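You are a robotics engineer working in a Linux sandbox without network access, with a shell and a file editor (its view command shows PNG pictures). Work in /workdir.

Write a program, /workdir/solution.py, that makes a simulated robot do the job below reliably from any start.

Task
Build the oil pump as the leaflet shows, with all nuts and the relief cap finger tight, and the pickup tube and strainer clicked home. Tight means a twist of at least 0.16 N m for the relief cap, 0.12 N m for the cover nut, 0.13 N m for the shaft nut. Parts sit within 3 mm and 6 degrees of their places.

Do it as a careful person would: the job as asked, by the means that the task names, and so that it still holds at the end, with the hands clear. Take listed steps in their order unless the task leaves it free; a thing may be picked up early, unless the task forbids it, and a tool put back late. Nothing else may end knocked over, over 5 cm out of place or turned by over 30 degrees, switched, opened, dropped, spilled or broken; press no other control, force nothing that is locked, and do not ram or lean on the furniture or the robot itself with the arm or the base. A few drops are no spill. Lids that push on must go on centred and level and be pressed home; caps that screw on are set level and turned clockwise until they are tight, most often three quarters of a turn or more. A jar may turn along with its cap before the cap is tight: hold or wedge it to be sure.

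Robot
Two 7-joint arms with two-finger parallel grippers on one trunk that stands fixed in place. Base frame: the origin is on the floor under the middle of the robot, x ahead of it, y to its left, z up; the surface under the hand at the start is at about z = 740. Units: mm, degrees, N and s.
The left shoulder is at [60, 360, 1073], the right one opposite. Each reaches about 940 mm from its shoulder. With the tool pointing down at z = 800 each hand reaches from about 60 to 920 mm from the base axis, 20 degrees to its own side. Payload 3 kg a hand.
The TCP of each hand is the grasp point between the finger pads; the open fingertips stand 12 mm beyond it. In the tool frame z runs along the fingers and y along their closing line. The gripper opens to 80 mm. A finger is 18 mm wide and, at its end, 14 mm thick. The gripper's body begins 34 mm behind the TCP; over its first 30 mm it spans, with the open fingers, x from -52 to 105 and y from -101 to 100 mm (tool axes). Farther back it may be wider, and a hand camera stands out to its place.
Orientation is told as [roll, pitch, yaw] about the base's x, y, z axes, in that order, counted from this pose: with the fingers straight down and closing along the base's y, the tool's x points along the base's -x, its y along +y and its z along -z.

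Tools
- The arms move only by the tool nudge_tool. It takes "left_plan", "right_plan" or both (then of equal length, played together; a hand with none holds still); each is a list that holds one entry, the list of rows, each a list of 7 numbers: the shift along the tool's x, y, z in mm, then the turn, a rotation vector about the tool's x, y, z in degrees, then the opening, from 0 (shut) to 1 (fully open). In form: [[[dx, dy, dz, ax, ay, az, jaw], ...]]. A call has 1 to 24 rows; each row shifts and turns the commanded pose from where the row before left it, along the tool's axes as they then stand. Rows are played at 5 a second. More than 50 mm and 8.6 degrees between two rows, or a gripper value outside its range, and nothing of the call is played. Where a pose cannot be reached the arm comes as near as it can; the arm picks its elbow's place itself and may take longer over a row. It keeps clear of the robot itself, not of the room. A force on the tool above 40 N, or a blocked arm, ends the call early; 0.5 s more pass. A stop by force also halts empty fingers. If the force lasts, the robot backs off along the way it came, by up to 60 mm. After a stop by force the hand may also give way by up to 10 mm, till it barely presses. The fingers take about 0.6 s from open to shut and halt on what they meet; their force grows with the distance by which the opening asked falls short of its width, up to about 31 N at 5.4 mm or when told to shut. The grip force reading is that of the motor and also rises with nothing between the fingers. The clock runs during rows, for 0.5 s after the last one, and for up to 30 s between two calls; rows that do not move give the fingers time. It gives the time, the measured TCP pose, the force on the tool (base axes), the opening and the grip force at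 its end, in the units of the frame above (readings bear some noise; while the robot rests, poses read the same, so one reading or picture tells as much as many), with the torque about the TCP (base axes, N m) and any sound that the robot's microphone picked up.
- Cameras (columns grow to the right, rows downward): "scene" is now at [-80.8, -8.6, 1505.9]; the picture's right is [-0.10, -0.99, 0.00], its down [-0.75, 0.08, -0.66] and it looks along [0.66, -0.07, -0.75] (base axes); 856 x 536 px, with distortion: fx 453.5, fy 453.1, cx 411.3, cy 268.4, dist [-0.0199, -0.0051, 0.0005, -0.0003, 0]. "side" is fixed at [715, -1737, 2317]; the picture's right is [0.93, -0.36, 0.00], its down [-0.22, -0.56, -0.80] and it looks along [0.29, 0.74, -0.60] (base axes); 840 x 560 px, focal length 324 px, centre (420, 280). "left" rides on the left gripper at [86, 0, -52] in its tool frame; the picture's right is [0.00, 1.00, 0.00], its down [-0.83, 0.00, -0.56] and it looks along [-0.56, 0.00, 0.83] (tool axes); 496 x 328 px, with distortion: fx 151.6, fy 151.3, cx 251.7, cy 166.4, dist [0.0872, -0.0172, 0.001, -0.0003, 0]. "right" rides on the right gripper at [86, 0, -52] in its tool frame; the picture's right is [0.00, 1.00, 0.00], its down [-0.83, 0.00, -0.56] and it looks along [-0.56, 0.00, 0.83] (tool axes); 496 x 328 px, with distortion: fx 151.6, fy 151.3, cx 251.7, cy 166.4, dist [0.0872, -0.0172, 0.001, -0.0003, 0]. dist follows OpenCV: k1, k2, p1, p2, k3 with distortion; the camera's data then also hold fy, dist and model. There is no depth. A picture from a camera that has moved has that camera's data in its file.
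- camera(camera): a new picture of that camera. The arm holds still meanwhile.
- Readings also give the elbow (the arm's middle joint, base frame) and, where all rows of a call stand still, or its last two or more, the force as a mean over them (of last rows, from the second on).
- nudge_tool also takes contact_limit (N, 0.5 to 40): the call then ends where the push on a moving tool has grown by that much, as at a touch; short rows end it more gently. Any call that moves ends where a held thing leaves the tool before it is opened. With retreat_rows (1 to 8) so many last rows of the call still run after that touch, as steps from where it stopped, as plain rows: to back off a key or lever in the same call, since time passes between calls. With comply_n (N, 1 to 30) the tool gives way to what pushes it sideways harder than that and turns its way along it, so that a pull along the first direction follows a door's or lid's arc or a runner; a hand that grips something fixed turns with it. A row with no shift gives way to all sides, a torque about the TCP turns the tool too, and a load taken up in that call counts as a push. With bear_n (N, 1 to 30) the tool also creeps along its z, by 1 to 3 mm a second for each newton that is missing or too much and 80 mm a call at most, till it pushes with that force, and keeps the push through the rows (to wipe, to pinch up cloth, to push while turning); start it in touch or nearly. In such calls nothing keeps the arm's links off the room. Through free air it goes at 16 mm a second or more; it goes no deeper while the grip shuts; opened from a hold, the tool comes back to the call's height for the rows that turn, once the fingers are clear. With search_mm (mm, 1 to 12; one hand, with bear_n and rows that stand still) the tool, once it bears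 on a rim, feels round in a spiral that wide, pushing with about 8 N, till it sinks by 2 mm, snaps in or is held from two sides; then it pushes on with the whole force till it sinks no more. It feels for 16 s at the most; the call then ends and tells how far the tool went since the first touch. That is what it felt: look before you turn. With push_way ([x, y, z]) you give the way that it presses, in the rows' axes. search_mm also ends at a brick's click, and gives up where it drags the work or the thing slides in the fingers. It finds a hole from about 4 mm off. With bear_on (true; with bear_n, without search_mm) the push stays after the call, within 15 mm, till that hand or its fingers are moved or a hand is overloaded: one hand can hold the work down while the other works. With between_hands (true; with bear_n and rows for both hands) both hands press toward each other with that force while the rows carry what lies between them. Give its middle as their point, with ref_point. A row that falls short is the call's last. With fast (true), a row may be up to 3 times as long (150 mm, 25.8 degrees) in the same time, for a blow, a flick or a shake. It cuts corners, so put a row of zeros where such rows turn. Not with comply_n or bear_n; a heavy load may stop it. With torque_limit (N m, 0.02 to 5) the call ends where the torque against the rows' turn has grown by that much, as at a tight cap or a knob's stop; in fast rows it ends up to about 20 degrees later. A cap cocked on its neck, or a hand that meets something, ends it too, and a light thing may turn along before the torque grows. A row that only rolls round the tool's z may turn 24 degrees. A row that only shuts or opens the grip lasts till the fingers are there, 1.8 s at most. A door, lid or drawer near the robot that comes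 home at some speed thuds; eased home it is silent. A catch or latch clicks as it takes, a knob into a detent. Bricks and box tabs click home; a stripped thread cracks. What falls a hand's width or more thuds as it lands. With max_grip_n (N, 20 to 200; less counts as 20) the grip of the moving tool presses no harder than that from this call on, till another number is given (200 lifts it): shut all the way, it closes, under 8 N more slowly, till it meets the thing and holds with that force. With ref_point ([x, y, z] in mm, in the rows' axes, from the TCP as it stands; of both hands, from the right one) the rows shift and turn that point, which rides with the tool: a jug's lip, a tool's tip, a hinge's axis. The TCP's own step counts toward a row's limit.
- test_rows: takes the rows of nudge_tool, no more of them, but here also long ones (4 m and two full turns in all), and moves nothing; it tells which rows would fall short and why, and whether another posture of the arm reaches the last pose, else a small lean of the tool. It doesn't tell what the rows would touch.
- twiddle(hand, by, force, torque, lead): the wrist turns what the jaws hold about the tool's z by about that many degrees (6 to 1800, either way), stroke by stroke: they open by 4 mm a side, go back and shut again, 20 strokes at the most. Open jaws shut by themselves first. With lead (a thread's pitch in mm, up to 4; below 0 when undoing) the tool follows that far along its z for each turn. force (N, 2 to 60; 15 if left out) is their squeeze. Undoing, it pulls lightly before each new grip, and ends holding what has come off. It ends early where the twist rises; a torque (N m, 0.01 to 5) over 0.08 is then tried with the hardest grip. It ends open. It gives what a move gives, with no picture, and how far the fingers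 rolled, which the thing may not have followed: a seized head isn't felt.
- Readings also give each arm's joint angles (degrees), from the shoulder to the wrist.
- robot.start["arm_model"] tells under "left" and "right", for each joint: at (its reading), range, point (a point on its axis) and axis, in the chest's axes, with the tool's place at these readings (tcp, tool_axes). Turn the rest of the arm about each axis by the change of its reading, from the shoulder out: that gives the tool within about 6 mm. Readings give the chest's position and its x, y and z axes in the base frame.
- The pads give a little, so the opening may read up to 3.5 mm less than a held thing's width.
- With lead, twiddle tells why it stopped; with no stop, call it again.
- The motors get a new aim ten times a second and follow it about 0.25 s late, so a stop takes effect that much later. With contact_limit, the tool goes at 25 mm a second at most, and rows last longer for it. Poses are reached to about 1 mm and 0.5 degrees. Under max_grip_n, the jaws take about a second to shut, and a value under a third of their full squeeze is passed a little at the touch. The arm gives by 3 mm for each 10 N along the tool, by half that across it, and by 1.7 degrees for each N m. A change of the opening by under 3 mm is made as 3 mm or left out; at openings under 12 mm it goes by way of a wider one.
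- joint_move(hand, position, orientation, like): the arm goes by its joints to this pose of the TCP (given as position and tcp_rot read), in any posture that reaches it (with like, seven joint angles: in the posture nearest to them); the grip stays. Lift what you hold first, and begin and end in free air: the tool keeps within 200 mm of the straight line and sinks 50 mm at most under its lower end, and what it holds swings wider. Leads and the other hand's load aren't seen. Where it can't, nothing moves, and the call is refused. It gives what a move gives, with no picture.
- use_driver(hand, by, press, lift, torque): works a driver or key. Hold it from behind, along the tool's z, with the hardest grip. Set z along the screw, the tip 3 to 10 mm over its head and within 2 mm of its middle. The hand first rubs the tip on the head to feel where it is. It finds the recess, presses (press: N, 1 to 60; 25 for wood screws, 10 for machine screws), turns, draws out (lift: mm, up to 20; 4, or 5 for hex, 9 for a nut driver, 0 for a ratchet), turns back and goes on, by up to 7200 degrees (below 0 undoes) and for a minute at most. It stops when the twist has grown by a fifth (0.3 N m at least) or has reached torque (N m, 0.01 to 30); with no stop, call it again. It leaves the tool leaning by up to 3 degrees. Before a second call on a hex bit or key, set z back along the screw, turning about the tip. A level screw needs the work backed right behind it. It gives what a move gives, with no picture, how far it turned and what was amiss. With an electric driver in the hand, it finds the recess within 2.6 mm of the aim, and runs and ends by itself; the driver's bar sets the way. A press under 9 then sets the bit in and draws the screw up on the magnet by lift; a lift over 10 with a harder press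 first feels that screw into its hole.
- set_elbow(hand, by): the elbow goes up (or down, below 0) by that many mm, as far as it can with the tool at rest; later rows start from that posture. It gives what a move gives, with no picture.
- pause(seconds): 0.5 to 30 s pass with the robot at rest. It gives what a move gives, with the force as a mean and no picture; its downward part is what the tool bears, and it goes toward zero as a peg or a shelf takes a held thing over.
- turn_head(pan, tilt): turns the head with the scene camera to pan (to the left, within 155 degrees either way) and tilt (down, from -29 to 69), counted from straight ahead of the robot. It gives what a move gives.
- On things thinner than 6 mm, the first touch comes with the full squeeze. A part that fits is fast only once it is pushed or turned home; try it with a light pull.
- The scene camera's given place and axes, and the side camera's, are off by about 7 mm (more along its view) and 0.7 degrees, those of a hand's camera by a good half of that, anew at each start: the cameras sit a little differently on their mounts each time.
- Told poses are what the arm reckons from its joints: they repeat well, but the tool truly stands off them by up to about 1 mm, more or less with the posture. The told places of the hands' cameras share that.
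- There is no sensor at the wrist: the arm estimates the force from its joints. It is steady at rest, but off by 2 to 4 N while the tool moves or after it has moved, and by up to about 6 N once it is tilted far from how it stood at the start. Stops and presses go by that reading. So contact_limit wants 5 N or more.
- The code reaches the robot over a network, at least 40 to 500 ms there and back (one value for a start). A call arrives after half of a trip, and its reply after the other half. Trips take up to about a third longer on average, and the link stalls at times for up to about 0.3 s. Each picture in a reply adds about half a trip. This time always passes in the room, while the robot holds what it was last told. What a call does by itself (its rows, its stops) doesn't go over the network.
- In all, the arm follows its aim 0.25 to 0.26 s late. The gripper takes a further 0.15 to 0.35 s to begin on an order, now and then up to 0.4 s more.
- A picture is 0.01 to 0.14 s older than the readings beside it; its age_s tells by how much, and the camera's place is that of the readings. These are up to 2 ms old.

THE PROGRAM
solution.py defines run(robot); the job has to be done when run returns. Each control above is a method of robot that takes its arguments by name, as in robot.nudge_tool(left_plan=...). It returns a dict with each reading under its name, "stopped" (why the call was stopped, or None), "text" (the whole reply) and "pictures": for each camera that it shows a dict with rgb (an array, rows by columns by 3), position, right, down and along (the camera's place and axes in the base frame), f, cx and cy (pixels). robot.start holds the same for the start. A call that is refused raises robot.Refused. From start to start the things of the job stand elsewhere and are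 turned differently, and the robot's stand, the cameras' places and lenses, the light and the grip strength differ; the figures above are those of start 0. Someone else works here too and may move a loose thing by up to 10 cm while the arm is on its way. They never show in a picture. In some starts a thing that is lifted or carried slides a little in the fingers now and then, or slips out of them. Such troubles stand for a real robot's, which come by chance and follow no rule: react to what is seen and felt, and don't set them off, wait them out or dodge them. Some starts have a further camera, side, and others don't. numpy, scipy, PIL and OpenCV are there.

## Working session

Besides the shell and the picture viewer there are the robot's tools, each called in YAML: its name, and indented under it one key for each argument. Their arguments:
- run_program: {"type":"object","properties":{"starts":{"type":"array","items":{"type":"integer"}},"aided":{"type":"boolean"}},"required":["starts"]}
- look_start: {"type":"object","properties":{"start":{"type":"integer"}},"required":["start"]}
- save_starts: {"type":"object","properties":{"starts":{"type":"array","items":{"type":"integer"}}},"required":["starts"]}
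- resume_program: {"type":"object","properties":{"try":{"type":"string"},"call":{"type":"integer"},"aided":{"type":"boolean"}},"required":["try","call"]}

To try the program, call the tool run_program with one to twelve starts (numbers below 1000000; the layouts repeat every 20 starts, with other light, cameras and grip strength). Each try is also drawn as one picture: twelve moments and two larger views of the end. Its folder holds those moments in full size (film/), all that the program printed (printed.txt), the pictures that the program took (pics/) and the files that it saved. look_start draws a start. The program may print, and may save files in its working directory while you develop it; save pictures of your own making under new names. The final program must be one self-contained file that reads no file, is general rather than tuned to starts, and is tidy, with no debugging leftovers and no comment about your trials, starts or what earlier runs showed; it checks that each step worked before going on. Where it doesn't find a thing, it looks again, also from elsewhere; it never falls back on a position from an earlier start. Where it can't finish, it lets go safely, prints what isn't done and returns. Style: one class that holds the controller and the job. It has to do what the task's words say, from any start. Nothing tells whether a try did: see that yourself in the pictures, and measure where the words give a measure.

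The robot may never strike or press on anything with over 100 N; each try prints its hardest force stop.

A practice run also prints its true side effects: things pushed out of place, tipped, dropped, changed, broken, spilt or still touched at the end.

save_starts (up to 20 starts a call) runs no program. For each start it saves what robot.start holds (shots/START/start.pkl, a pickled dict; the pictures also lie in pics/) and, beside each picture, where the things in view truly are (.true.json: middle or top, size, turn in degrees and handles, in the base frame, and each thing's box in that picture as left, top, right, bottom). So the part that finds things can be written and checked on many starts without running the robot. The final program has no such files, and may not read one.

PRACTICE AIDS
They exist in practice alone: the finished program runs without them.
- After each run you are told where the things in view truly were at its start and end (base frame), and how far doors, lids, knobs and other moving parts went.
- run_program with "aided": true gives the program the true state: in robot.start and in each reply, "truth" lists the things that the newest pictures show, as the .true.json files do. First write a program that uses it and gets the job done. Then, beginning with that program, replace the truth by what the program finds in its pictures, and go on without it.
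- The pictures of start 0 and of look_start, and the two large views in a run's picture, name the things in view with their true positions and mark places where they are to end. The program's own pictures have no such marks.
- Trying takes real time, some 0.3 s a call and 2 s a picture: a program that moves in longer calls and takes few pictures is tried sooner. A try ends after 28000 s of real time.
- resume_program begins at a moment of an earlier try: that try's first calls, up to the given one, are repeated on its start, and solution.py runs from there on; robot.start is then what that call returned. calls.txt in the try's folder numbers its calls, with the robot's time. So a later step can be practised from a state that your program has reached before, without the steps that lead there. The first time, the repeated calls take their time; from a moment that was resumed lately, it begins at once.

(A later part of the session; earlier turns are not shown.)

```bash
cd /workdir; cat src/30_body.py src/40_parts.py
```

```text
# --------------------------------------------------------------------------- the pump's body
# Its frame has the origin in the middle of the gasket and x toward the relief valve.

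FACE = 780.3
DOWEL_HOLES = ((-54.0, 0.0), (54.0, -9.0))
STUDS = ((57.0, 39.0), (-57.0, -39.0), (-57.0, 39.0), (57.0, -39.0))
LONG_SHAFT, SHORT_SHAFT = (-17.5, 0.0), (17.5, 0.0)
RELIEF, PORT = (98.0, 0.0), (15.0, 33.0)
CAVITY = ((*LONG_SHAFT, 21.8), (*SHORT_SHAFT, 21.8), (6.0, 24.2, 10.0), (0.0, -21.4, 8.0))


def in_cavity(points, margin=0.0):
    return np.any([np.hypot(points[..., 0] - x, points[..., 1] - y) < r + margin for x, y, r in CAVITY], 0)


def gasket_outline():
    cavity = np.concatenate([hole(x, y, FACE, r, int(2 * r)) for x, y, r in CAVITY])
    rim = [row for row in cavity if sum(apart(row[0], c) < c[2] + 2.5 for c in CAVITY) == 1]
    return np.concatenate([rectangle(69.6, 51.4, FACE, 10), rim] + [hole(*h, FACE, 5.3, 10) for h in DOWEL_HOLES])


GASKET = gasket_outline()


def gasket_image(view):
    return (view.rgb[..., 1] - 0.7 * view.rgb[..., 0]) / view.bench_colour[1]


def gasket_pattern(points):
    inside = (np.abs(points[..., 0]) < 69.6) & (np.abs(points[..., 1]) < 51.4)
    holes = np.any([np.hypot(points[..., 0] - x, points[..., 1] - y) < 5.3 for x, y in DOWEL_HOLES + STUDS], 0)
    return np.where(inside, np.where(in_cavity(points) | holes, -0.3, 1.0), 0.0)


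def find_gasket(view, centre, half):
    """The rough pose of the body, but for half a turn, and how well it matches the picture."""
    grid = level_grid(centre, *half, 3.0, FACE)
    image = np.minimum(sample(gasket_image(view), project(view, grid), 0.5), 1.6)
    return find_pattern(image, grid, gasket_pattern, (81, 63), range(0, 180, 4), 0.05)


def gasket_pose(view, body, reach):
    """The body's exact pose, which lies within reach of the given one, and the share of the gasket that was found."""
    if reach:
        rough = find_gasket(view, body, (reach + 90, reach + 90))[0]
        body = [*rough[:2], body[2] + wrap(rough[2] - body[2], 180)]
    return fit_outlines([view], [gasket_image(view)], lambda pose: [outline_at(pose, GASKET)], body, (5, 5, 3),
                        (6, 4, 3, 2, 2), 0.08)


def calibrate(views, body):
    """The mounting error of a hand's camera and the body's pose, from several views of the gasket."""
    def outlines(parameters):
        for view in views:
            remount(view, parameters[3:])
        return [outline_at(parameters[:3], GASKET)] * len(views)

    images = [gasket_image(view) for view in views]
    fits = [fit_outlines(views, images, outlines, [*np.add(body, (0, 0, half)), 0, 0, 0, 0, 0, 0],
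                         [10, 10, 3, 4, 4, 4, 0.5, 0.5, 0.5], (12, 9, 6, 4, 3, 2, 2), 0.08) for half in (0, 180)]
    found, share = max(fits, key=lambda fit: fit[1])
    return found[3:], found[:3], share


# --------------------------------------------------------------------------- the loose parts
# A part's frame has the origin under its foot and z up its axis. Its shape is a list of convex pieces.

def drum(z0, z1, radius, top_radius=None, corners=20, x=0.0, y=0.0):
    ring = heading(np.arange(corners) * 360.0 / corners)
    return np.vstack([radius * ring + [x, y, z0], (top_radius or radius) * ring + [x, y, z1]])


def hexagon(z0, z1, across_flats):
    """A hexagon with its corners on the x axis, so that fingers closing along y meet its flats."""
    return drum(z0, z1, across_flats / np.sqrt(3), corners=6)


def block(low, high):
    return np.array(list(itertools.product(*zip(low, high))), float)


def slab(half_x, half_y, corner, z0, z1):
    return np.vstack([drum(z0, z1, corner, corners=8, x=sx * (half_x - corner), y=sy * (half_y - corner))
                      for sx in (-1, 1) for sy in (-1, 1)])


def teeth(z0, z1):
    return [drum(z0, z1, 13)] + [block((10, -2.2, z0), (21, 2.2, z1)) @ about_z(36 * k).T for k in range(10)]


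def kind(count, colour, shape, grip=(0, 0, 0, 0), period=0, flats=10, seen=None, shaft=None, light=(-9, 9),
         hue=(-9, 9), lies=(), across=0, crown=None):
    """A kind of part.

    grip: the height of the TCP over its foot, the width that reads, and the openings to take it and to let it go.
    across: the turn of the hand that takes it. flats: the turn between two ways to take it.
    crown: the height at which fingertips that are set on it come to rest.
    period: the turn after which its silhouette is the same (0: round).
    seen: the pieces that show their own colour when it stands, as polished flanks mirror the bench;
    shaft: such a flank in front of them. light, hue: the ranges of its mean brightness and hue.
    lies: the tilts at which it can rest when it has fallen over.
    """
    corners = np.vstack(shape)
    return Record(count=count, colour=colour, shape=shape, period=period, flats=flats, seen=seen, shaft=shaft,
                  light=light, hue=hue, lies=lies, across=across, hold=(grip[0] - PAD) * UP, width=grip[1],
                  opening=grip[2], release=grip[3], height=corners[:, 2].max(), crown=crown or corners[:, 2].max(),
                  radius=np.hypot(corners[:, 0], corners[:, 1]).max())


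RACK = 14.0  # the height of the wooden rack, in whose holes the dowels stand
IN_RACK = TABLE + 4  # the floor of those holes
PROPPED = (64, 90.5)  # the tube's tilts with one end on the rack
PAD = 4.0  # how far beyond the TCP a part's hold lies
BRASS, COPPER = (0.0, 0.27), (0.3, 0.7)
KINDS = {
    "rack": kind(1, "wood", [block((-105, -65, 0), (105, 65, RACK))], period=180),
    "dowel": kind(2, "grey", [drum(0, 42, 5)], (42, 8.8, 30, 17), seen=[drum(40, 42, 4.7)], lies=(90,)),
    "short gear": kind(1, "grey", [drum(8, 32, 20.5), drum(0, 66, 7)], (64, 13.5, 36, 24), period=36,
                       seen=[drum(30, 32, 17.5), drum(64, 66, 7)], shaft=[drum(32, 56, 7)], lies=(31, 90, 113)),
    "long gear": kind(1, "grey", [drum(8, 32, 20.5), drum(0, 85, 7), drum(85, 100, 5)], (69, 13.5, 36, 24), period=36,
                      seen=[drum(30, 32, 17.5), drum(84, 100, 5.5)], shaft=[drum(32, 76, 7)], lies=(31, 90, 103)),
    "plunger": kind(1, "warm", [drum(0, 26, 8)], (31, 14.3, 36, 24), hue=BRASS, lies=(90,)),
    "spring": kind(1, "blue", [drum(0, 36, 7.5)], (38, 13.5, 36, 24), lies=(90,)),
    "relief cap": kind(1, "grey", [hexagon(0, 21, 30), drum(21, 31, 14, 12)], (23, 29.5, 52, 43), period=60, flats=60,
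                       seen=[hexagon(19, 21, 30), drum(21, 31, 14, 12)], light=(-9, -0.35), lies=(90, 180)),
    "cover": kind(1, "grey", [slab(70, 52, 8, 0, 10), block((-33, -16, 10), (33, 16, 22)), drum(10, 24, 13, x=15, y=33)],
                  (25, 65.5, 80, 80), period=180, flats=180, light=(0.1, 9), across=90, crown=22),
    "bush": kind(2, "warm", [drum(0, 17, 10), drum(17, 25, 13)], (30, 25, 46, 36), hue=COPPER, lies=(80, 180)),
    "cover nut": kind(4, "grey", [drum(0, 3, 11), hexagon(3, 11, 16)], (16.5, 15.5, 38, 26), flats=60,
                      light=(-0.3, 9), lies=(110, 180)),
    "drive gear": kind(1, "grey", [drum(0, 10, 32), drum(10, 20, 15)], (24, 29.6, 50, 40), light=(-9, -0.15), lies=(180,)),
    "shaft nut": kind(1, "warm", [drum(0, 3, 13), hexagon(3, 11, 19)], (16.5, 18.5, 42, 31), flats=60, hue=BRASS,
                      lies=(110, 180)),
    "tube": kind(1, "warm", [drum(0, 60, 9), drum(13, 16, 13), drum(60, 72, 9, 26.5), drum(72, 82, 26.5)],
                 (81, 52, 76, 68), hue=BRASS, lies=(77.1, 180)),
    "strainer": kind(1, "grey", [drum(0, 12, 29)], (14, 56.7, 78, 74), light=(0.0, 9)),
}


def make_part(name, middle, yaw=0.0, tilt=0.0, floor=TABLE):
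    """A part that rests on the floor with the middle of its axis over a place; its axis leans toward yaw."""
    axes = about_z(yaw) @ turned([0, tilt, 0])
    lowest = (np.vstack(KINDS[name].shape) @ axes[2]).min()
    foot = at_height(np.asarray(middle[:2]) - axes[:2, 2] * KINDS[name].height / 2, floor - lowest)
    return Record(name=name, kind=KINDS[name], foot=foot, axes=axes, yaw=yaw, tilt=tilt, floor=floor, score=0.0)


def along_axis(part, height):
    return part.foot + height * part.axes[:, 2]


def middle_of(part):
    return along_axis(part, part.kind.height / 2)


def pieces_of(part, pieces=None):
    return [piece @ part.axes.T + part.foot for piece in pieces or part.kind.shape]


def frame_round(view, pieces, margin):
    """The corner and shape of a window that holds the pieces' picture."""
    pixels = project(view, np.vstack(pieces))
    low = np.floor(pixels.min(0) - margin)
    return low, tuple(np.minimum(np.ceil(pixels.max(0) + margin - low).astype(int) + 1, 600)[::-1])


def silhouette(view, pieces, low, shape):
    """The share of each pixel of a window that the pieces cover."""
    fine = np.zeros((3 * shape[0], 3 * shape[1]), np.uint8)
    for piece in pieces:
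        corners = np.rint(((project(view, piece) - low) * 3 + 1) * 16).astype(np.int32)
        cv2.fillConvexPoly(fine, cv2.convexHull(corners), 255, 8, 4)
    return cv2.resize(fine, shape[::-1], interpolation=cv2.INTER_AREA).astype(np.float32) / 255


def window(image, low, shape):
    """The part of an image that begins at a corner; beyond the picture it is 0."""
    shift = np.array([[1, 0, -low[0]], [0, 1, -low[1]]], np.float32)
    return cv2.warpAffine(image, shift, shape[::-1], flags=cv2.INTER_NEAREST)


def outline_mask(view, pieces):
    """The pixels that convex pieces cover in a picture, with some to spare; pieces may reach behind the camera."""
    def ahead(points):
        return (points - view.place) @ view.axes[2] > 0.15 * np.linalg.norm(points - view.place, axis=-1)

    covered = np.zeros(view.clear.shape, np.uint8)
    for piece in pieces:
        if ahead(piece).any():
            points = piece if ahead(piece).all() else np.linspace(piece[:, None], piece[ahead(piece)], 12)
            cv2.fillConvexPoly(covered, cv2.convexHull(project(view, points[ahead(points)]).astype(np.int32)), 1)
    return cv2.dilate(covered, np.ones((7, 7), np.uint8)) > 0


def hide(view, pieces):
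    """Marks what convex pieces cover in a picture."""
    view.clear[outline_mask(view, pieces)] = 0


def discount_rack(view, rack):
    """Takes the wood of the rack out of a view's map of warm things."""
    region = outline_mask(view, pieces_of(rack)) & (view.warm > 0.15)
    if region.any():
        warm, orange = view.warm[region], view.orange[region]
        unlike = np.hypot(np.maximum(warm - np.clip(np.median(warm), 0.3, 0.55), 0),
                          1.5 * (orange - np.clip(np.median(orange), 0.12, 0.27)))
        view.maps["warm"][region] *= ramp(unlike, 0.08, 0.22)


def match_part(views, part, reach, seen=None, band=3.0):
    """Shifts a part by up to reach to where its silhouettes match the views best, and scores it (1: perfectly)."""
    seen = seen or (part.kind.seen if part.tilt < 45 else None)
    pieces = pieces_of(part, seen)
    anchor = np.mean([piece.mean(0) for piece in pieces], 0)
    shifts = level_grid((0, 0), reach, reach, min(reach / 12, 1.5), 0.0)
    total, weights = np.full(shifts.shape[:2], 0.0), 0.01
    for view in views:
        blur = band * view.focal[0] / max((anchor - view.place) @ view.axes[2], 30.0)
        low, shape = frame_round(view, pieces, 2 * blur + 2)
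        mask, care = silhouette(view, pieces, low, shape), window(view.clear, low, shape)
        shown = (mask * care).sum() / (mask.sum() + 1e-6)
        if shown < 0.6:
            continue
        if seen:
            care *= 1 - np.maximum(silhouette(view, pieces_of(part), low, shape) - mask, 0) * 0.7
        if seen and part.kind.shaft:
            care *= 1 - silhouette(view, pieces_of(part, part.kind.shaft), low, shape)
        rim = (cv2.GaussianBlur(mask, (0, 0), 0.7) - cv2.GaussianBlur(mask, (0, 0), blur + 0.7)) * care
        inner, outer = np.maximum(rim, 0), np.maximum(-rim, 0)
        kernel = inner / (inner.sum() + 1e-6) - outer / (outer.sum() + 1e-6)
        moves = project(view, anchor + shifts) - project(view, anchor)
        pad = int(min(np.abs(moves).max(), 80)) + 2
        image = window(view.maps[part.kind.colour], low - pad, (shape[0] + 2 * pad, shape[1] + 2 * pad))
        weight = (shown * (view.place - anchor)[2] / np.linalg.norm(view.place - anchor)) ** 2
        total += weight * sample(cv2.matchTemplate(image, kernel, cv2.TM_CCORR), moves + pad)
        weights += weight
    peak = np.maximum(total - (total.max() - 0.03 * weights), 0)
    peak *= np.linalg.norm(shifts - shifts.reshape(-1, 3)[total.argmax()], axis=-1) < 4
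    found = Record(**vars(part))
    found.foot = part.foot + np.tensordot(peak, shifts, 2) / peak.sum()
    found.score = float(total.max() / weights)
    return found


def colour_fit(views, part):
    """How well (0 to 1) the brightness and hue at a part's place suit its kind."""
    sums, pieces = np.full(4, 1e-6), pieces_of(part)
    for view in views:
        low, shape = frame_round(view, pieces, 1)
        mask = silhouette(view, pieces, low, shape) * window(view.maps[part.kind.colour] * view.clear, low, shape)
        sums += [mask.sum()] + [(mask * window(m, low, shape)).sum() for m in (view.light, view.warm, view.orange)]
    light, hue = sums[1] / sums[0], sums[3] / sums[2]
    off = max(part.kind.light[0] - light, light - part.kind.light[1], 0) / 0.5
    if part.kind.colour == "warm":
        off += max(part.kind.hue[0] - hue, hue - part.kind.hue[1], 0) / 0.15
    return max(1 - off, 0.3)


def views_of(views, place, count):
    """The views that show a place most steeply."""
    def slant(view):
        return apart(view.place, place) / (view.place[2] - place[2])

    showing = sorted((view for view in views if sample(view.clear, project(view, place)) > 0.99), key=slant)
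    return [view for view in showing[:count] if slant(view) < max(1.3, slant(showing[0]) + 0.2)]


def best_pose(views, name, near, reach, tilts, floor=TABLE):
    """The best match of a kind near a place, over these tilts and all turns that show."""
    period, trials = KINDS[name].period, []
    for tilt in tilts:
        step = 15 if tilt % 180 else 6
        yaws = range(0, 360, step) if tilt % 180 else range(0, period, step) if period > 36 else [0]
        found = max((match_part(views, make_part(name, near, yaw, tilt, floor), reach) for yaw in yaws),
                    key=lambda part: part.score)
        if len(yaws) > 1:
            found = max((match_part(views, make_part(name, middle_of(found), found.yaw + turn, tilt, floor), 5)
                         for turn in np.linspace(-step, step, 9) * 0.67), key=lambda part: part.score)
        trials.append(found)
    found = max(trials, key=lambda part: part.score)
    found.score *= colour_fit(views, found)
    return found


def agreed(views, images, grid, slant, unseen):
    """The mean of the two lowest values that the views' images show at each point of a level grid.

    Views count only where they look down at no more than slant.
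    """
    lowest, second = np.full((2,) + grid.shape[:2], 2.0, np.float32)
    for view, image in zip(views, images):
        near = np.linalg.norm(grid - view.place, axis=-1) * np.cos(np.radians(slant)) < view.place[2] - TABLE
        seen = sample(np.where(view.clear > 0, image, np.float32(9)), project(view, grid[near]), 9.0)
        seen[seen > 1] = 2
        second[near] = np.minimum(second[near], np.maximum(lowest[near], seen))
        lowest[near] = np.minimum(lowest[near], seen)
    return np.where(lowest > 1, unseen, np.where(second > 1, lowest, (lowest + second) / 2))


def covers(pieces, place, margin):
    """Whether a place lies within a margin of the pieces, seen from above."""
    outline = cv2.convexHull(np.vstack(pieces)[:, :2].astype(np.float32))
    return cv2.pointPolygonTest(outline, (float(place[0]), float(place[1])), True) > -margin


def survey_grid(z):
    return level_grid((600, -100), 420, 700, 2.0, z)


def map_bench(views):
    """The cells of the survey grid on the open bench, and convex pieces for the leaflet and the box behind it."""
    def square(cells):
        return np.ones((cells, cells), np.uint8)

    def footprint(points):
        return ((np.abs(points[..., 1]) < 210) & (points[..., 0] > 0)).astype(float)

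    grid = survey_grid(TABLE)
    free = (agreed(views, [view.thing for view in views], grid + 3 * UP, 68, 1) < 0.5).astype(np.uint8)
    labels = ndimage.label(cv2.morphologyEx(free, cv2.MORPH_OPEN, square(9)))[0]
    largest = (labels == 1 + np.argmax(np.bincount(labels.ravel())[1:])).astype(np.uint8)
    corners = cv2.boxPoints(cv2.minAreaRect(cv2.findNonZero(largest)))
    top = cv2.fillConvexPoly(np.zeros_like(free), corners.astype(np.int32), 1)
    taken = top * (1 - free)
    stand = find_pattern(taken[150:], grid[150:], footprint, (60, 250), np.arange(-24, 25, 1.5), 0.2)[0]
    own = (grid - at_height(stand, 0)) @ about_z(stand[2])
    behind = (own[..., 0] > -6) & (np.abs(own[..., 1]) < 216)
    labels = ndimage.label(cv2.morphologyEx(taken * (~behind & (own[..., 0] > -20)), cv2.MORPH_OPEN, square(29)))[0]
    boxes = np.unique(labels[(labels > 0) & (own[..., 0] > 115)])
    walls = [placed(stand, [(x, y, TABLE + z) for x, z in ((0, 0), (93, 268), (195, 0)) for y in (-211, 211)])]
    walls += [grid[labels == label] + 200 * UP for label in boxes]
    in_reach = np.min([np.linalg.norm((grid - shoulder(hand))[..., :2], axis=-1) for hand in HANDS], 0) < 870
    return (cv2.erode(top * ~np.isin(labels, boxes), square(9)) > 0) & ~behind & in_reach, walls


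def spots(views, colour, bench):
    """The lumps of a colour on the bench: middle, radius of the circle that fits in, and the views that show it."""
    heights, images = (6, 20, 32, 45), [view.maps[colour] for view in views]
    slices = np.array([agreed(views, images, survey_grid(TABLE + height), 55, 0) for height in heights])
    blobs = ndimage.binary_fill_holes((cv2.GaussianBlur(slices.max(0), (0, 0), 0.8) > 0.4) & bench)
    depth = cv2.GaussianBlur(ndimage.distance_transform_edt(blobs).astype(np.float32) * 2, (0, 0), 1.0)
    peaks = (depth > 1.5) & (depth > cv2.dilate(depth, np.ones((9, 9), np.uint8)) - 0.8)
    labels, count = ndimage.label(ndimage.binary_dilation(peaks, iterations=2))
    for label in range(1, count + 1):
        cells = labels == label
        place = survey_grid(TABLE + heights[np.argmax(slices[:, cells].mean(1))])[cells].mean(0)
        radius, near = depth[cells].max(), views_of(views, place, 6)
        ring = place + (1.5 * radius + 12) * heading(np.arange(0, 360, 15))
        round_it = np.median([sample(view.maps[colour], project(view, ring)) for view in near] or [np.ones(24)], 0)
        if round_it.mean() < (0.7 if radius > 35 else 0.4):
            yield Record(colour=colour, place=place, radius=radius, views=near)


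def candidates(spot, name, fallen, rack):
    """The best matches of a kind at a lump, standing or fallen, for each floor that it may have there."""
    sort, floors, tilts = KINDS[name], [TABLE], KINDS[name].lies if fallen else (0,)
    if sort.colour != spot.colour or not tilts or not sort.radius / 4 - 2 < spot.radius < sort.radius + 12:
        return
    if rack and covers(pieces_of(rack), spot.place, 0):
        floors = [IN_RACK] * (name == "dowel" and not fallen) + [TABLE + RACK] + [TABLE] * (name == "tube")
    if rack and name == "tube" and fallen and covers(pieces_of(rack), spot.place, sort.height):
        tilts += PROPPED
    reach = 12 + sort.height / 2 * (sort.height > 60) if fallen else max(12, sort.radius / 3)
    for rank, floor in enumerate(floors):
        found = best_pose(spot.views[:4 if fallen else 6], name, spot.place, reach, tilts, floor)
        found.score -= 0.05 * rank + 0.13 * (fallen and "gear" in name)
        yield found


def reconsidered(views, part):
    """A part that was taken to stand, or the same as a fallen one if that matches much better."""
    if not (part.kind.lies and 0.52 < part.score < 0.7):
        return part
    middle = middle_of(part)
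    fallen = best_pose(views_of(views, middle, 4), part.name, middle, 12, part.kind.lies, part.floor)
    return fallen if fallen.score > part.score + 0.12 else part


def rack_among(parts):
    return next((part for part in parts if part.name == "rack"), None)


def find_parts(views, wanted, known, pump, bench, poorest):
    """The known parts and those of the wanted kinds that the views show on the bench beside them and the pump.

    Those that match no better than poorest are left out.
    """
    found, wanted, taken = list(known), list(wanted), []

    def explain(pieces):
        taken.append(pieces)
        for view in views:
            hide(view, pieces)

    def trials(lumps, names, fallen):
        return [part for spot in lumps if not any(covers(shape, spot.place, 3) for shape in taken)
                for name in sorted(set(names) & set(wanted)) for part in candidates(spot, name, fallen, rack_among(found))]

    def accept(parts, least):
        for part in sorted(parts, key=lambda part: -part.score):
            if part.score > least and part.name in wanted and not any(covers(shape, middle_of(part), 3) for shape in taken):
                wanted.remove(part.name)
                found.append(part)
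                if part.name != "rack":
                    explain(pieces_of(part))

    if "rack" in wanted:
        accept(trials(spots(views, "wood", bench), ["rack"], False), 0.35)
        for view in views if rack_among(found) else ():
            discount_rack(view, rack_among(found))
    for pieces in [pump] + [pieces_of(part) for part in known if part.name != "rack"]:
        explain(pieces)
    lumps = [spot for colour in sorted({KINDS[name].colour for name in wanted}) for spot in spots(views, colour, bench)]
    if rack_among(found) and "dowel" in wanted:
        seeds = pieces_of(rack_among(found), [level_grid((0, 0), 100, 60, 20.0, 46.0).reshape(-1, 3)])[0]
        lumps += [Record(colour="grey", place=seed, radius=4, views=views_of(views, seed, 6)) for seed in seeds]
    accept(trials(lumps, ["cover"], False), 0.35)
    accept(trials(lumps, ["tube"], True), 0.5)
    accept([reconsidered(views, part) for part in trials(lumps, set(KINDS) - {"cover"}, False)], 0.52)
    accept(trials(lumps, KINDS, False) + trials(lumps, KINDS, True), poorest)
    return found
```

```bash
cd /workdir; cat src/45_close.py src/50_room.py src/60_plan.py
```

```text
# --------------------------------------------------------------------------- a part from close by

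def cover_outline(z):
    holes = [hole(*place, z + 10, 5.7, 12) for place in STUDS] + [hole(*place, z + 10, 5.4, 12) for place in DOWEL_HOLES]
    bores = [hole(*place, z + 22, 10.2) for place in (LONG_SHAFT, SHORT_SHAFT)] + [hole(*PORT, z + 24, 9.3)]
    return np.concatenate([rectangle(70, 52, z + 10, 10)] + holes + bores)


def best_of(views, parts, reach, seen=None):
    return max((match_part(views, part, reach, seen, 2.0) for part in parts), key=lambda part: part.score)


def variants(part, turns):
    return [make_part(part.name, middle_of(part), part.yaw + turn, part.tilt, part.floor) for turn in turns]


def hexagon_yaw(view, part):
    """The turn of a nut, from how sharply the picture changes across the edges of its top."""
    yaws, share = np.arange(0.0, 60.0, 2.0), np.linspace(0.08, 0.92, 9)[:, None]
    corners = (part.kind.shape[1][0, 0] - 0.3) * heading(yaws[:, None] + np.arange(0, 361, 60))
    edges = corners[:, :-1, None] * (1 - share) + corners[:, 1:, None] * share
    pixels = project(view, along_axis(part, part.kind.height) + edges)
    along = pixels[:, :, -1:] - pixels[:, :, :1]
    along /= np.linalg.norm(along, axis=-1, keepdims=True)
    across, image = along[..., ::-1] * [1, -1], np.dstack([view.light, view.maps[part.kind.colour]])
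    change = [sum(np.linalg.norm(sample(image, pixels + k * across + 0.6 * way)
                                 - sample(image, pixels + k * across - 0.6 * way), axis=-1) for k in (-0.6, 0, 0.6))
              for way in (across, along)]
    energy = (np.sqrt(change[0]) - np.sqrt(change[1])).sum((1, 2))
    return bearing(np.maximum(energy - np.median(energy), 0) ** 2 @ heading(6 * yaws)) / 6


def slot_pose(view, part):
    """The place and turn of the drive gear's slot."""
    def darkness(points):
        return -ramp(np.maximum(np.linalg.norm(points, axis=-1) - 7.4, np.abs(points[..., 1]) - 5.4), 0.4, -0.4)

    grid = level_grid(part.foot, 16, 16, 0.4, part.foot[2] + part.kind.height - 0.5)
    image = sample(view.light, project(view, grid))
    return find_pattern(np.minimum(image, np.median(image)), grid, darkness, (10, 10), np.arange(0, 180, 1.5), 0.02)[0]


def cover_pose(views, pose, z, spread):
    """The pose of the cover with its foot at this height, and the share of its outline that was found."""
    outline = cover_outline(z)
    return fit_outlines(views, [view.light for view in views], lambda pose: [outline_at(pose, outline)] * len(views),
                        pose, spread, (6, 4, 3, 2, 2), 0.1)


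def covered_pose(view, body, reach, seats):
    """As gasket_pose, for a body that bears the cover and, on that, the parts of these seats."""
    if reach:
        grid = level_grid(body, reach + 90, reach + 90, 3.0, FACE + 10)
        rough = find_pattern(sample(view.maps["grey"], project(view, grid)), grid,
                             lambda points: 1.0 * (np.abs(points[..., :2]) < (70, 52)).all(-1), (85, 67),
                             body[2] + np.arange(-45, 46, 3), 0.1)
        body = rough[0]
    hide(view, [placed(body, piece) for seat in seats for piece in seat.pieces])
    return cover_pose([view], body, FACE + 0.2, (4, 4, 3))


def refine(view, part):
    """A part's exact place and turn from a picture taken close above it."""
    if part.tilt % 180:
        for step in (3.0, 1.0):
            part = best_of([view], variants(part, step * np.arange(-3, 4)), 8)
        return part
    seen = teeth(31, 32) if part.kind.period == 36 else None
    turns = np.arange(0, part.kind.period, 3.0 if seen else 2.0) if part.kind.period in (36, 60) else [0]
    found = best_of([view], variants(part, turns), 8, seen)
    pose = np.array([*found.foot[:2], found.yaw])
    if "nut" in part.name:
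        pose[2] = hexagon_yaw(view, found)
    elif part.name == "drive gear":
        pose = slot_pose(view, found)
    elif part.name == "cover":
        pose = max((cover_pose([view], pose + [0, 0, half], part.floor, (4, 4, 3)) for half in (0, 180)),
                   key=lambda fit: fit[1])[0]
    return Record(**{**vars(make_part(part.name, pose, pose[2], part.tilt, part.floor)), "score": found.score})


def recognise(view, part, others):
    """As refine, but a part that matches poorly is also sought further off and lying otherwise, beside the others."""
    found = refine(view, part)
    if found.score < 0.8:
        hide(view, [piece for other in others if other.name != "rack" for piece in pieces_of(other)])
        best = max((best_pose([view], part.name, middle_of(part), 20, [tilt], part.floor)
                    for tilt in {0, part.tilt, *part.kind.lies}), key=lambda trial: trial.score + 0.1 * (trial.tilt == part.tilt))
        if best.score > found.score and (best.tilt != part.tilt or apart(middle_of(best), middle_of(found)) > 4):
            return refine(view, best)
    return found

# --------------------------------------------------------------------------- room for the gripper
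# A pose of the tool is an array of x, y, z, yaw, pitch and roll. Its yaw follows the wrist beyond a half turn.

SIDE = {"left": 1, "right": -1}
CAMERA = np.array([86.0, 0.0, -52.0])
HAND_PIECES = [block((-21, -101, -64), (21, 101, -34.5)), block((-33, -101, -110), (33, 101, -50)),
               block((-53, -17, -110), (-21, 17, -44)), block((21, -22, -85), (106, 22, -44)),
               drum(-270, -110, 58, corners=10)]
BODY_PIECES = ([slab(70, 52, 8, TABLE, FACE), drum(TABLE, FACE, 18, x=RELIEF[0]), drum(FACE, 790.1, 12, x=RELIEF[0])]
               + [drum(FACE, 803, 5, x=x, y=y) for x, y in STUDS])


def pose_at(place, yaw, pitch=0.0, roll=0.0):
    return np.array([*place, yaw, pitch, roll], float)


def axes_of(pose):
    return tool_axes(*pose[3:])


def pose_with(place, axes, near=0.0):
    """The pose of a tool with these axes, with the yaw that is nearest to a given one."""
    rest = axes @ tool_axes(0)
    yaw, roll = np.degrees(np.arctan2([rest[1, 0], rest[2, 1]], [rest[0, 0], rest[2, 2]]))
    return pose_at(place, near + wrap(yaw - near), -np.degrees(np.arcsin(np.clip(rest[2, 0], -1, 1))), roll)


def shifted(pose, shift):
    return pose + [*shift, 0, 0, 0]


def lifted(pose, z):
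    return pose_at(at_height(pose, z), *pose[3:])


def yawed(pose, angle):
    return pose + [0, 0, 0, angle, 0, 0]


def steps_along(poses, length, turn):
    """The poses, with so many more between them that no step is longer or turns further than this."""
    path = [poses[0]]
    for a, b in zip(poses, poses[1:]):
        count = max(np.linalg.norm((b - a)[:3]) / length, np.linalg.norm((b - a)[3:]) / turn)
        path += list(np.linspace(a, b, int(np.ceil(count - 1e-9)) + 1)[1:])
    return path


def nearest_between(a, b, pose):
    """The pose on the line from a to b whose place is nearest to that of a third one."""
    way = (b - a)[:3]
    return a + (b - a) * ((pose - a)[:3] @ way) / (way @ way + 1e-9)


def row_between(a, b, opening):
    return [*axes_of(a).T @ (b - a)[:3], *turn_between(axes_of(a), axes_of(b)), opening / 80]


def shoulder(hand):
    return np.array([60.0, 360.0 * SIDE[hand], 1073.0])


def strain(hand, pose):
    """How awkward a pose is for an arm; infinite where the arm's length or its last joint rule it out."""
    fingers = axes_of(pose)[:, 2]
    out = pose[:3] - 207 * fingers - shoulder(hand)
    stretch = np.hypot(np.linalg.norm(np.cross(out, fingers)) - 88, out @ fingers)
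    twist = SIDE[hand] * (pose[3] - bearing(out))
    if not (190 < stretch < 716 and -195 < twist < 105):
        return np.inf
    return float(ramp(stretch, 560, 716) ** 2 + 4 * ramp(stretch, 300, 190) ** 2) + 0.4 * ((twist + 45) / 150) ** 4


def swing(hand, start, goal, pull):
    """Poses on an arc round the shoulder from one pose to another, drawn in by pull where the arm has room."""
    centre = shoulder(hand)
    ends = [(apart(end, centre) - np.clip(apart(end, centre) - 400, 0, pull), bearing(end[:3] - centre), *end[2:])
            for end in (start, goal)]
    return [np.array([*(centre + reach * heading(angle))[:2], *rest])
            for reach, angle, *rest in np.linspace(*ends, int(abs(ends[0][1] - ends[1][1]) / 25) + 2)]


def finger_pieces(opening, sides=(1, -1)):
    """The fingers in the tool's frame."""
    y = opening / 2
    tip = block((-9, y, -8), (9, y + 14, 12))
    shank = np.vstack([block((-9, y + 4, -6), (9, y + 17, -6)), block((-11, y + 16, -35), (11, y + 33, -35))])
    return [piece * [1, side, 1] for piece in (tip, shank) for side in sides]


def skin(pieces, step):
    """Points about a step apart on the faces of convex pieces."""
    points = list(pieces)
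    for piece in pieces:
        for a, b, c in piece[ConvexHull(piece).simplices]:
            count = int(np.ptp([a, b, c], axis=0).max() / step * 1.5) + 1
            u, v = np.array(np.triu_indices(count + 1))[..., None] / count
            points.append(a + v * (b - a) + u * (c - b))
    points = np.vstack(points)
    return points[np.unique(np.rint(points / step), axis=0, return_index=True)[1]]


FINGER_SKIN = skin(finger_pieces(0, [1]), 3.5)
HAND_SKIN = np.vstack([skin(HAND_PIECES[:4], 8), skin(HAND_PIECES[4:], 25)])


def finger_points(opening):
    finger = FINGER_SKIN + [0, opening / 2, 0]
    return np.vstack([finger, finger * [1, -1, 1]])


def gripper_points(opening):
    return np.vstack([finger_points(opening), HAND_SKIN])


def hull(corners, margin=0.0):
    """A convex obstacle, as its faces and its box."""
    faces = np.unique(ConvexHull(corners).equations.round(5), axis=0) - [0, 0, 0, margin]
    return Record(faces=faces, low=corners.min(0) - margin, high=corners.max(0) + margin)


def solid(corners, margin=0.0):
    """A convex obstacle that reaches down to the bench."""
    return hull(np.vstack([corners, corners * [1, 1, 0] + (TABLE - 20) * UP]), margin)


def gaps(points, pose, solids, horizon=20.0):
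    """The gaps, up to the horizon, from points in the tool's frame to each solid and, last, to the bench."""
    points = points @ axes_of(pose).T + pose[:3]
    points = points[np.argsort(points[:, 2])]
    low, high, found = points.min(0) - horizon, points.max(0) + horizon, [horizon]
    for body in solids:
        if (body.low < high).all() and (body.high > low).all():
            near = points[:np.searchsorted(points[:, 2], body.high[2] + horizon)]
            near = near[((near > body.low - horizon) & (near < body.high + horizon)).all(1)]
            if len(near):
                found.append((near @ body.faces[:, :3].T + body.faces[:, 3]).max(1).min())
    return np.array(found + [points[0, 2] - TABLE])


def crowding(points, pose, solids):
    """How tight the room is at a pose; infinite where something is touched."""
    found = gaps(points, pose, solids)
    return np.inf if found[:-1].min() < 1.5 or found[-1] < 0.5 else float(np.exp((4 - found[:-1]) / 3).sum())


def hide_gripper(view, opening, load=()):
    """Marks what the gripper and the pieces that it holds cover in its own camera's picture."""
    palm = [block((-21, y, -36), (21, y + 50, -34.5)) for y in range(-100, 100, 50)]
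    hide(view, [piece @ view.tool.T + view.tcp for piece in finger_pieces(opening) + palm + list(load)])
    view.clear[-22:] = 0


def viewpoint(place, height, yaw, back, aside=0.0):
    """The tool's pose that has its camera so far above, behind and beside a place."""
    return pose_at(place + about_z(yaw) @ [-back, aside, height] - tool_axes(yaw) @ CAMERA, yaw)


def grip_pose(part, yaw, pitch=0.0, roll=0.0):
    """The pose at which the tool takes a part, with the fingertips clear of what it rests on.

    On a lying part the tool rolls about the part's axis.
    """
    axes = turned(roll * part.axes[:, 2]) @ tool_axes(yaw, pitch) if part.tilt % 180 else tool_axes(yaw, pitch, roll)
    place = part.foot + part.axes @ part.kind.hold - PAD * axes[:, 2]
    tips = part.floor + 1.5 if part.tilt else part.foot[2] + part.kind.hold[2] + PAD - 12
    place[2] = max(place[2], tips + np.abs(axes[2]) @ [9, part.kind.opening / 2 + 14, 12])
    return pose_with(place, axes, yaw)


def turns_to(yaw, period):
    """All yaws of the wrist that are a whole number of periods from this one."""
    return wrap(yaw, period) + period * np.arange(-(270 // period) - 1, 270 // period + 2)

# --------------------------------------------------------------------------- where the parts go

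def seat(name, place, foot, entry, top=None, period=10, sweeps=(0,), keyed=0.0, drop=0.0, thread=0.0, twist=0.0,
         clicks=False):
    """A part's place in the body's frame.

    foot, entry, top: the heights of its foot when it is home, where the fit begins and over all that it must pass.
    period: the turn between two ways to put it in. sweeps: the clockwise turns for which the hand wants room.
    keyed: the height of its foot at which it goes further only if it is turned the right way.
    drop: how far it sinks by itself. thread: how far it is screwed down, to a twist (N m).
    """
    pieces = [piece + [*place, foot] for piece in KINDS[name].shape]
    return Record(name=name, place=place, foot=foot, entry=entry, top=top or entry, period=period, sweeps=sweeps,
                  keyed=keyed, drop=drop, thread=thread, twist=twist, clicks=clicks, pieces=pieces)


PITCH = 1.5
BULKY = ("cover", "tube", "strainer")  # in the hand, these hide the pump from its camera
SCREWED = {"period": 5, "sweeps": (240, 180, 120, 60)}
SEATS = [
    *(seat("dowel", place, 754, FACE) for place in DOWEL_HOLES),
    seat("short gear", SHORT_SHAFT, 745, 772.3, FACE),
    seat("long gear", LONG_SHAFT, 745, 772.3, FACE, sweeps=(50,), keyed=769),
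    seat("plunger", RELIEF, 744, 790.1, drop=30),
    seat("spring", RELIEF, 770, 790.1),
    seat("relief cap", RELIEF, 781, 790.1, 806, thread=6.0, twist=0.16, **SCREWED),
    seat("cover", (0, 0), 780.5, 803, 845, period=360, drop=8),
    seat("bush", LONG_SHAFT, 786, 830, 845),
    seat("bush", SHORT_SHAFT, 786, 811),
    *(seat("cover nut", place, 790.4, 803, thread=8.6, twist=0.12, **SCREWED) for place in STUDS),
    seat("drive gear", LONG_SHAFT, 812, 845, sweeps=(200,), keyed=830),
    seat("shaft nut", LONG_SHAFT, 831.6, 845, thread=9.4, twist=0.13, **SCREWED),
    seat("tube", PORT, 791, 808, 822, clicks=True),
    seat("strainer", PORT, 863, 873, clicks=True),
]


def top_of(part):
    return np.vstack(pieces_of(part))[:, 2].max()


def grip(lean, pose, opening, rough=False):
    """A way to take a part; lean is its cost. A rough one is good for nothing but to move the part elsewhere."""
    return Record(lean=lean, pick=pose, opening=opening, rough=rough)


def grips(part):
    """The proper ways to take a part, each with a cost for its lean or for missing a nut's flats."""
    yaws = turns_to(part.yaw + part.kind.across, part.kind.flats)
    if part.tilt % 180:
        leans = itertools.product(range(-30, 56, 5), (0, -12, 12, -24, 24))
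        ways = [((pitch / 40) ** 2 + abs(roll) / 4, pose) for pitch, roll in leans for yaw in turns_to(part.yaw, 180)
                for pose in [grip_pose(part, yaw, pitch, roll)] if bite(in_hand(part, pose)) > 2.5]
    elif part.tilt:
        ways = [((pitch / 40) ** 2, grip_pose(part, yaw, pitch)) for pitch in range(-29, 56, 6) for yaw in yaws]
    else:
        skews = (0, 15, 30, 45) if part.kind.flats == 60 else (0,)
        ways = [(0.3 * abs(pitch) + 1.5 * abs(roll) + 9 * (skew > 0), grip_pose(part, yaw + skew, pitch, roll))
                for pitch, roll, skew in itertools.product((0, -8, 8, -16, 16, -26, 26), (0, -5, 5), skews) for yaw in yaws]
    return [grip(lean, pose, part.kind.opening) for lean, pose in ways]


def rough_grips(part):
    """Ways to get some hold of a part from any side, with the fingers no further open than they must be."""
    points, ways = skin(pieces_of(part), 2.5), []
    for skew, pitch, off in itertools.product(range(-180, 180, 15), (0, -13, 13, -26, 26, -40, 40), (0, -6, 6)):
        axes = tool_axes(part.yaw + skew, pitch)
        centre = points.mean(0) + off * heading(part.yaw + skew)
        own = (points - centre) @ about_z(part.yaw + skew)
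        across = own[np.abs(own[:, 0]) < 11 + abs(pitch) / 3, 1]
        opening = np.ptp(across) + 8
        place = centre + axes[:, 1] * (across.max() + across.min()) / 2
        place[2] = max(part.floor + 1.5 + np.abs(axes[2]) @ [9, 0, 12], top_of(part) - 27)
        place[:2] += axes[:2, 2] / axes[2, 2] * np.clip(place[2] - centre[2], 0, 12)
        cost = 10 + abs(pitch) / 10 + abs(off) / 3 + 2 * abs(np.sin(np.radians(2 * skew)))
        ways += [grip(cost, pose_at(place, yaw, pitch), opening, True) for yaw in turns_to(part.yaw + skew, 360) if opening < 80]
    return ways


def usable(hands, ways, solids):
    """Those of these ways to take a part for which one of the hands has the reach and the room."""
    return [way for way in ways if any(strain(hand, way.pick) < np.inf
                                       and crowding(gripper_points(way.opening), way.pick, solids[hand]) < np.inf for hand in hands)]


def awkwardness(part, solids):
    """How hard it is for either hand to take a part; infinite where neither can. solids gives each hand's obstacles."""
    least = np.inf
    for way, hand in itertools.product(sorted(grips(part), key=lambda way: way.lean), HANDS):
        if way.lean + 0.5 < least and strain(hand, way.pick) < np.inf:
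            least = min(least, way.lean + crowding(gripper_points(way.opening), way.pick, solids[hand]))
    return least


def in_hand(part, pose):
    """A part in the frame of a tool that has taken it at a pose; the pads set it along and midway between them."""
    own = axes_of(pose).T @ part.axes
    up = own[:, 2] * [1, 0, 1] / np.linalg.norm(own[::2, 2])
    ahead = np.cross(np.cross(up, UP) if part.tilt else own[:, 1], up)
    ahead /= np.linalg.norm(ahead)
    axes = np.column_stack([ahead, np.cross(up, ahead), up])
    hold = axes_of(pose).T @ (part.foot + part.axes @ part.kind.hold - pose[:3]) * [1, 0, 1]
    return Record(**{**vars(part), "foot": hold - axes @ part.kind.hold, "axes": axes},
                  width=part.kind.width, release=part.kind.release)


def taken(part, way):
    """A part in the frame of the tool that has taken it; in a rough grip it is as it lay."""
    if not way.rough:
        return in_hand(part, way.pick)
    own = {"foot": (part.foot - way.pick[:3]) @ axes_of(way.pick), "axes": axes_of(way.pick).T @ part.axes}
    return Record(**{**vars(part), **own}, width=9.0, release=way.opening)


def bite(held):
    """How far the pads reach past the axis of a part that they have taken as it lay."""
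    return np.abs(held.axes[:, 0]) @ [9, 0, 12] - held.axes[:, 0] @ held.foot


def put_pose(held, goal):
    """The tool's pose that brings a held part to a goal."""
    axes = goal.axes @ held.axes.T
    return pose_with(goal.foot - axes @ held.foot, axes)


def swivel(pose, pivot, yaw):
    """A pose turned to another yaw about the upright through a pivot."""
    return pose_at(pivot + about_z(yaw - pose[3]) @ (pose[:3] - pivot), yaw, *pose[4:])


def put_near(held, goal, yaw):
    """The tool's pose, of about this yaw, that brings a held part to a goal."""
    put = put_pose(held, goal)
    return swivel(put, middle_of(goal), yaw + wrap(put[3] - yaw, goal.period))


def goal_for(part, period=10, sweeps=(0,), lean=58.5):
    """Where a part is to be put, but for whole periods of turn; the tool may lean by so much there."""
    return Record(**vars(part), period=period, sweeps=sweeps, most_lean=lean)


def righting(part):
    """The tilt at which a fallen part is let go, so that it settles one stage nearer to how it is fitted from."""
    if part.tilt == 180:
        return 108
    if part.name == "tube":
        return part.kind.lies[0]
    return round(bearing([part.kind.height / 2, part.kind.shape[0][0, 0]]) / 2) * (part.tilt > 0 and "gear" not in part.name)


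def goals_at(name, spot, tilt):
    """The ways in which a part can be put on a spot of the bench at a tilt."""
    if tilt == 0 and name != "cover":
        return [goal_for(make_part(name, spot))]
    return [goal_for(make_part(name, spot, yaw, tilt), 360) for yaw in (180, 135, 225, 90, 270, 0)]


def best_put(hand, held, goal, solids, known):
    """The cost, the pose and the sweep of the best way to bring a held part to a goal; known caches the crowding."""
    first, best = put_pose(held, goal), (np.inf, None, 0)
    if np.abs(first[4:]).max() > goal.most_lean:
        return best
    points = np.vstack([gripper_points(held.release), finger_points(held.width)])
    poses, costs = [swivel(first, middle_of(goal), yaw) for yaw in turns_to(first[3], goal.period)], []
    for pose in poses:
        cost, key = strain(hand, pose), tuple(np.rint(pose))
        if cost < np.inf and key not in known:
            known[key] = crowding(points, pose, solids)
        costs.append(cost + known.get(key, 0.0) + (abs(pose[4]) / 40) ** 2)
    for sweep in goal.sweeps:
        count = sweep // goal.period
        for last in range(count, len(poses)):
            cost = max(costs[last - count:last + 1]) + 120 / (sweep or np.inf)
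            best = min(best, (cost, poses[last], sweep), key=lambda way: way[0])
    return best


def plan_move(hands, part, ways, goal, solids):
    """The best of these ways to take a part and bring it to a goal, or None. solids gives each hand's obstacles."""
    picks = [(way.lean + strain(hand, way.pick), hand, way) for way in ways for hand in hands]
    own, best, known = [solid(piece, -3) for piece in pieces_of(part)], Record(cost=np.inf), {}
    for cost, hand, way in sorted(picks, key=lambda pick: pick[0]):
        if cost >= best.cost:
            break
        cost += crowding(gripper_points(way.opening), way.pick, solids[hand])
        if cost < best.cost and crowding(HAND_SKIN, way.pick, own) < np.inf:
            more, put, sweep = best_put(hand, taken(part, way), goal, solids[hand], known)
            cost += more + (0 if put is None else abs(put[3] - way.pick[3]) / 600)
            if cost < best.cost:
                best = Record(**vars(way), cost=cost, part=part, hand=hand, put=put, sweep=sweep, goal=goal)
    return best if best.cost < np.inf else None


def leads_on(goal, home, solids):
    """Whether a part that is put at a goal on the bench can be taken further from there."""
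    if goal.tilt not in (0, *goal.kind.lies):
        return True
    if righting(goal) < goal.tilt:
        steps = goals_at(goal.name, middle_of(goal), righting(goal))
        return any(plan_move(HANDS, goal, grips(goal), step, solids) for step in steps)
    onward = plan_move(HANDS, goal, grips(goal), home, solids)
    return onward is not None and onward.lean <= 2


def bracing(holder, shaft, yaw, solids):
    """How one hand's shut fingertips, from this yaw, keep the drive gear from turning while the other turns the nut.

    The hands lean apart, so that their wrists have room. Gives the cost and the poses at which both begin.
    """
    turner, axes = HANDS[holder == "left"], tool_axes(yaw, -58)
    brace = pose_at(at_height(shaft, 822) - 33 * heading(yaw) - 12 * axes[:, 2], yaw, -58)
    start = pose_at(at_height(shaft, 850), wrap(yaw + 180) + 30, -20)
    cost = strain(holder, brace) + sum(crowding(HAND_SKIN, shifted(brace, -back * axes[:, 2]), solids) for back in (0, 25))
    solids = solids + [hull(piece @ axes.T + brace[:3]) for piece in HAND_PIECES + finger_pieces(0)]
    cost += max(strain(turner, pose) + crowding(gripper_points(33), pose, solids)
                for pose in (yawed(start, -turn) for turn in (0, 30, 60)))
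    return Record(cost=cost + abs(abs(yaw) - 90) / 10, holder=holder, turner=turner, brace=brace, start=start)
```

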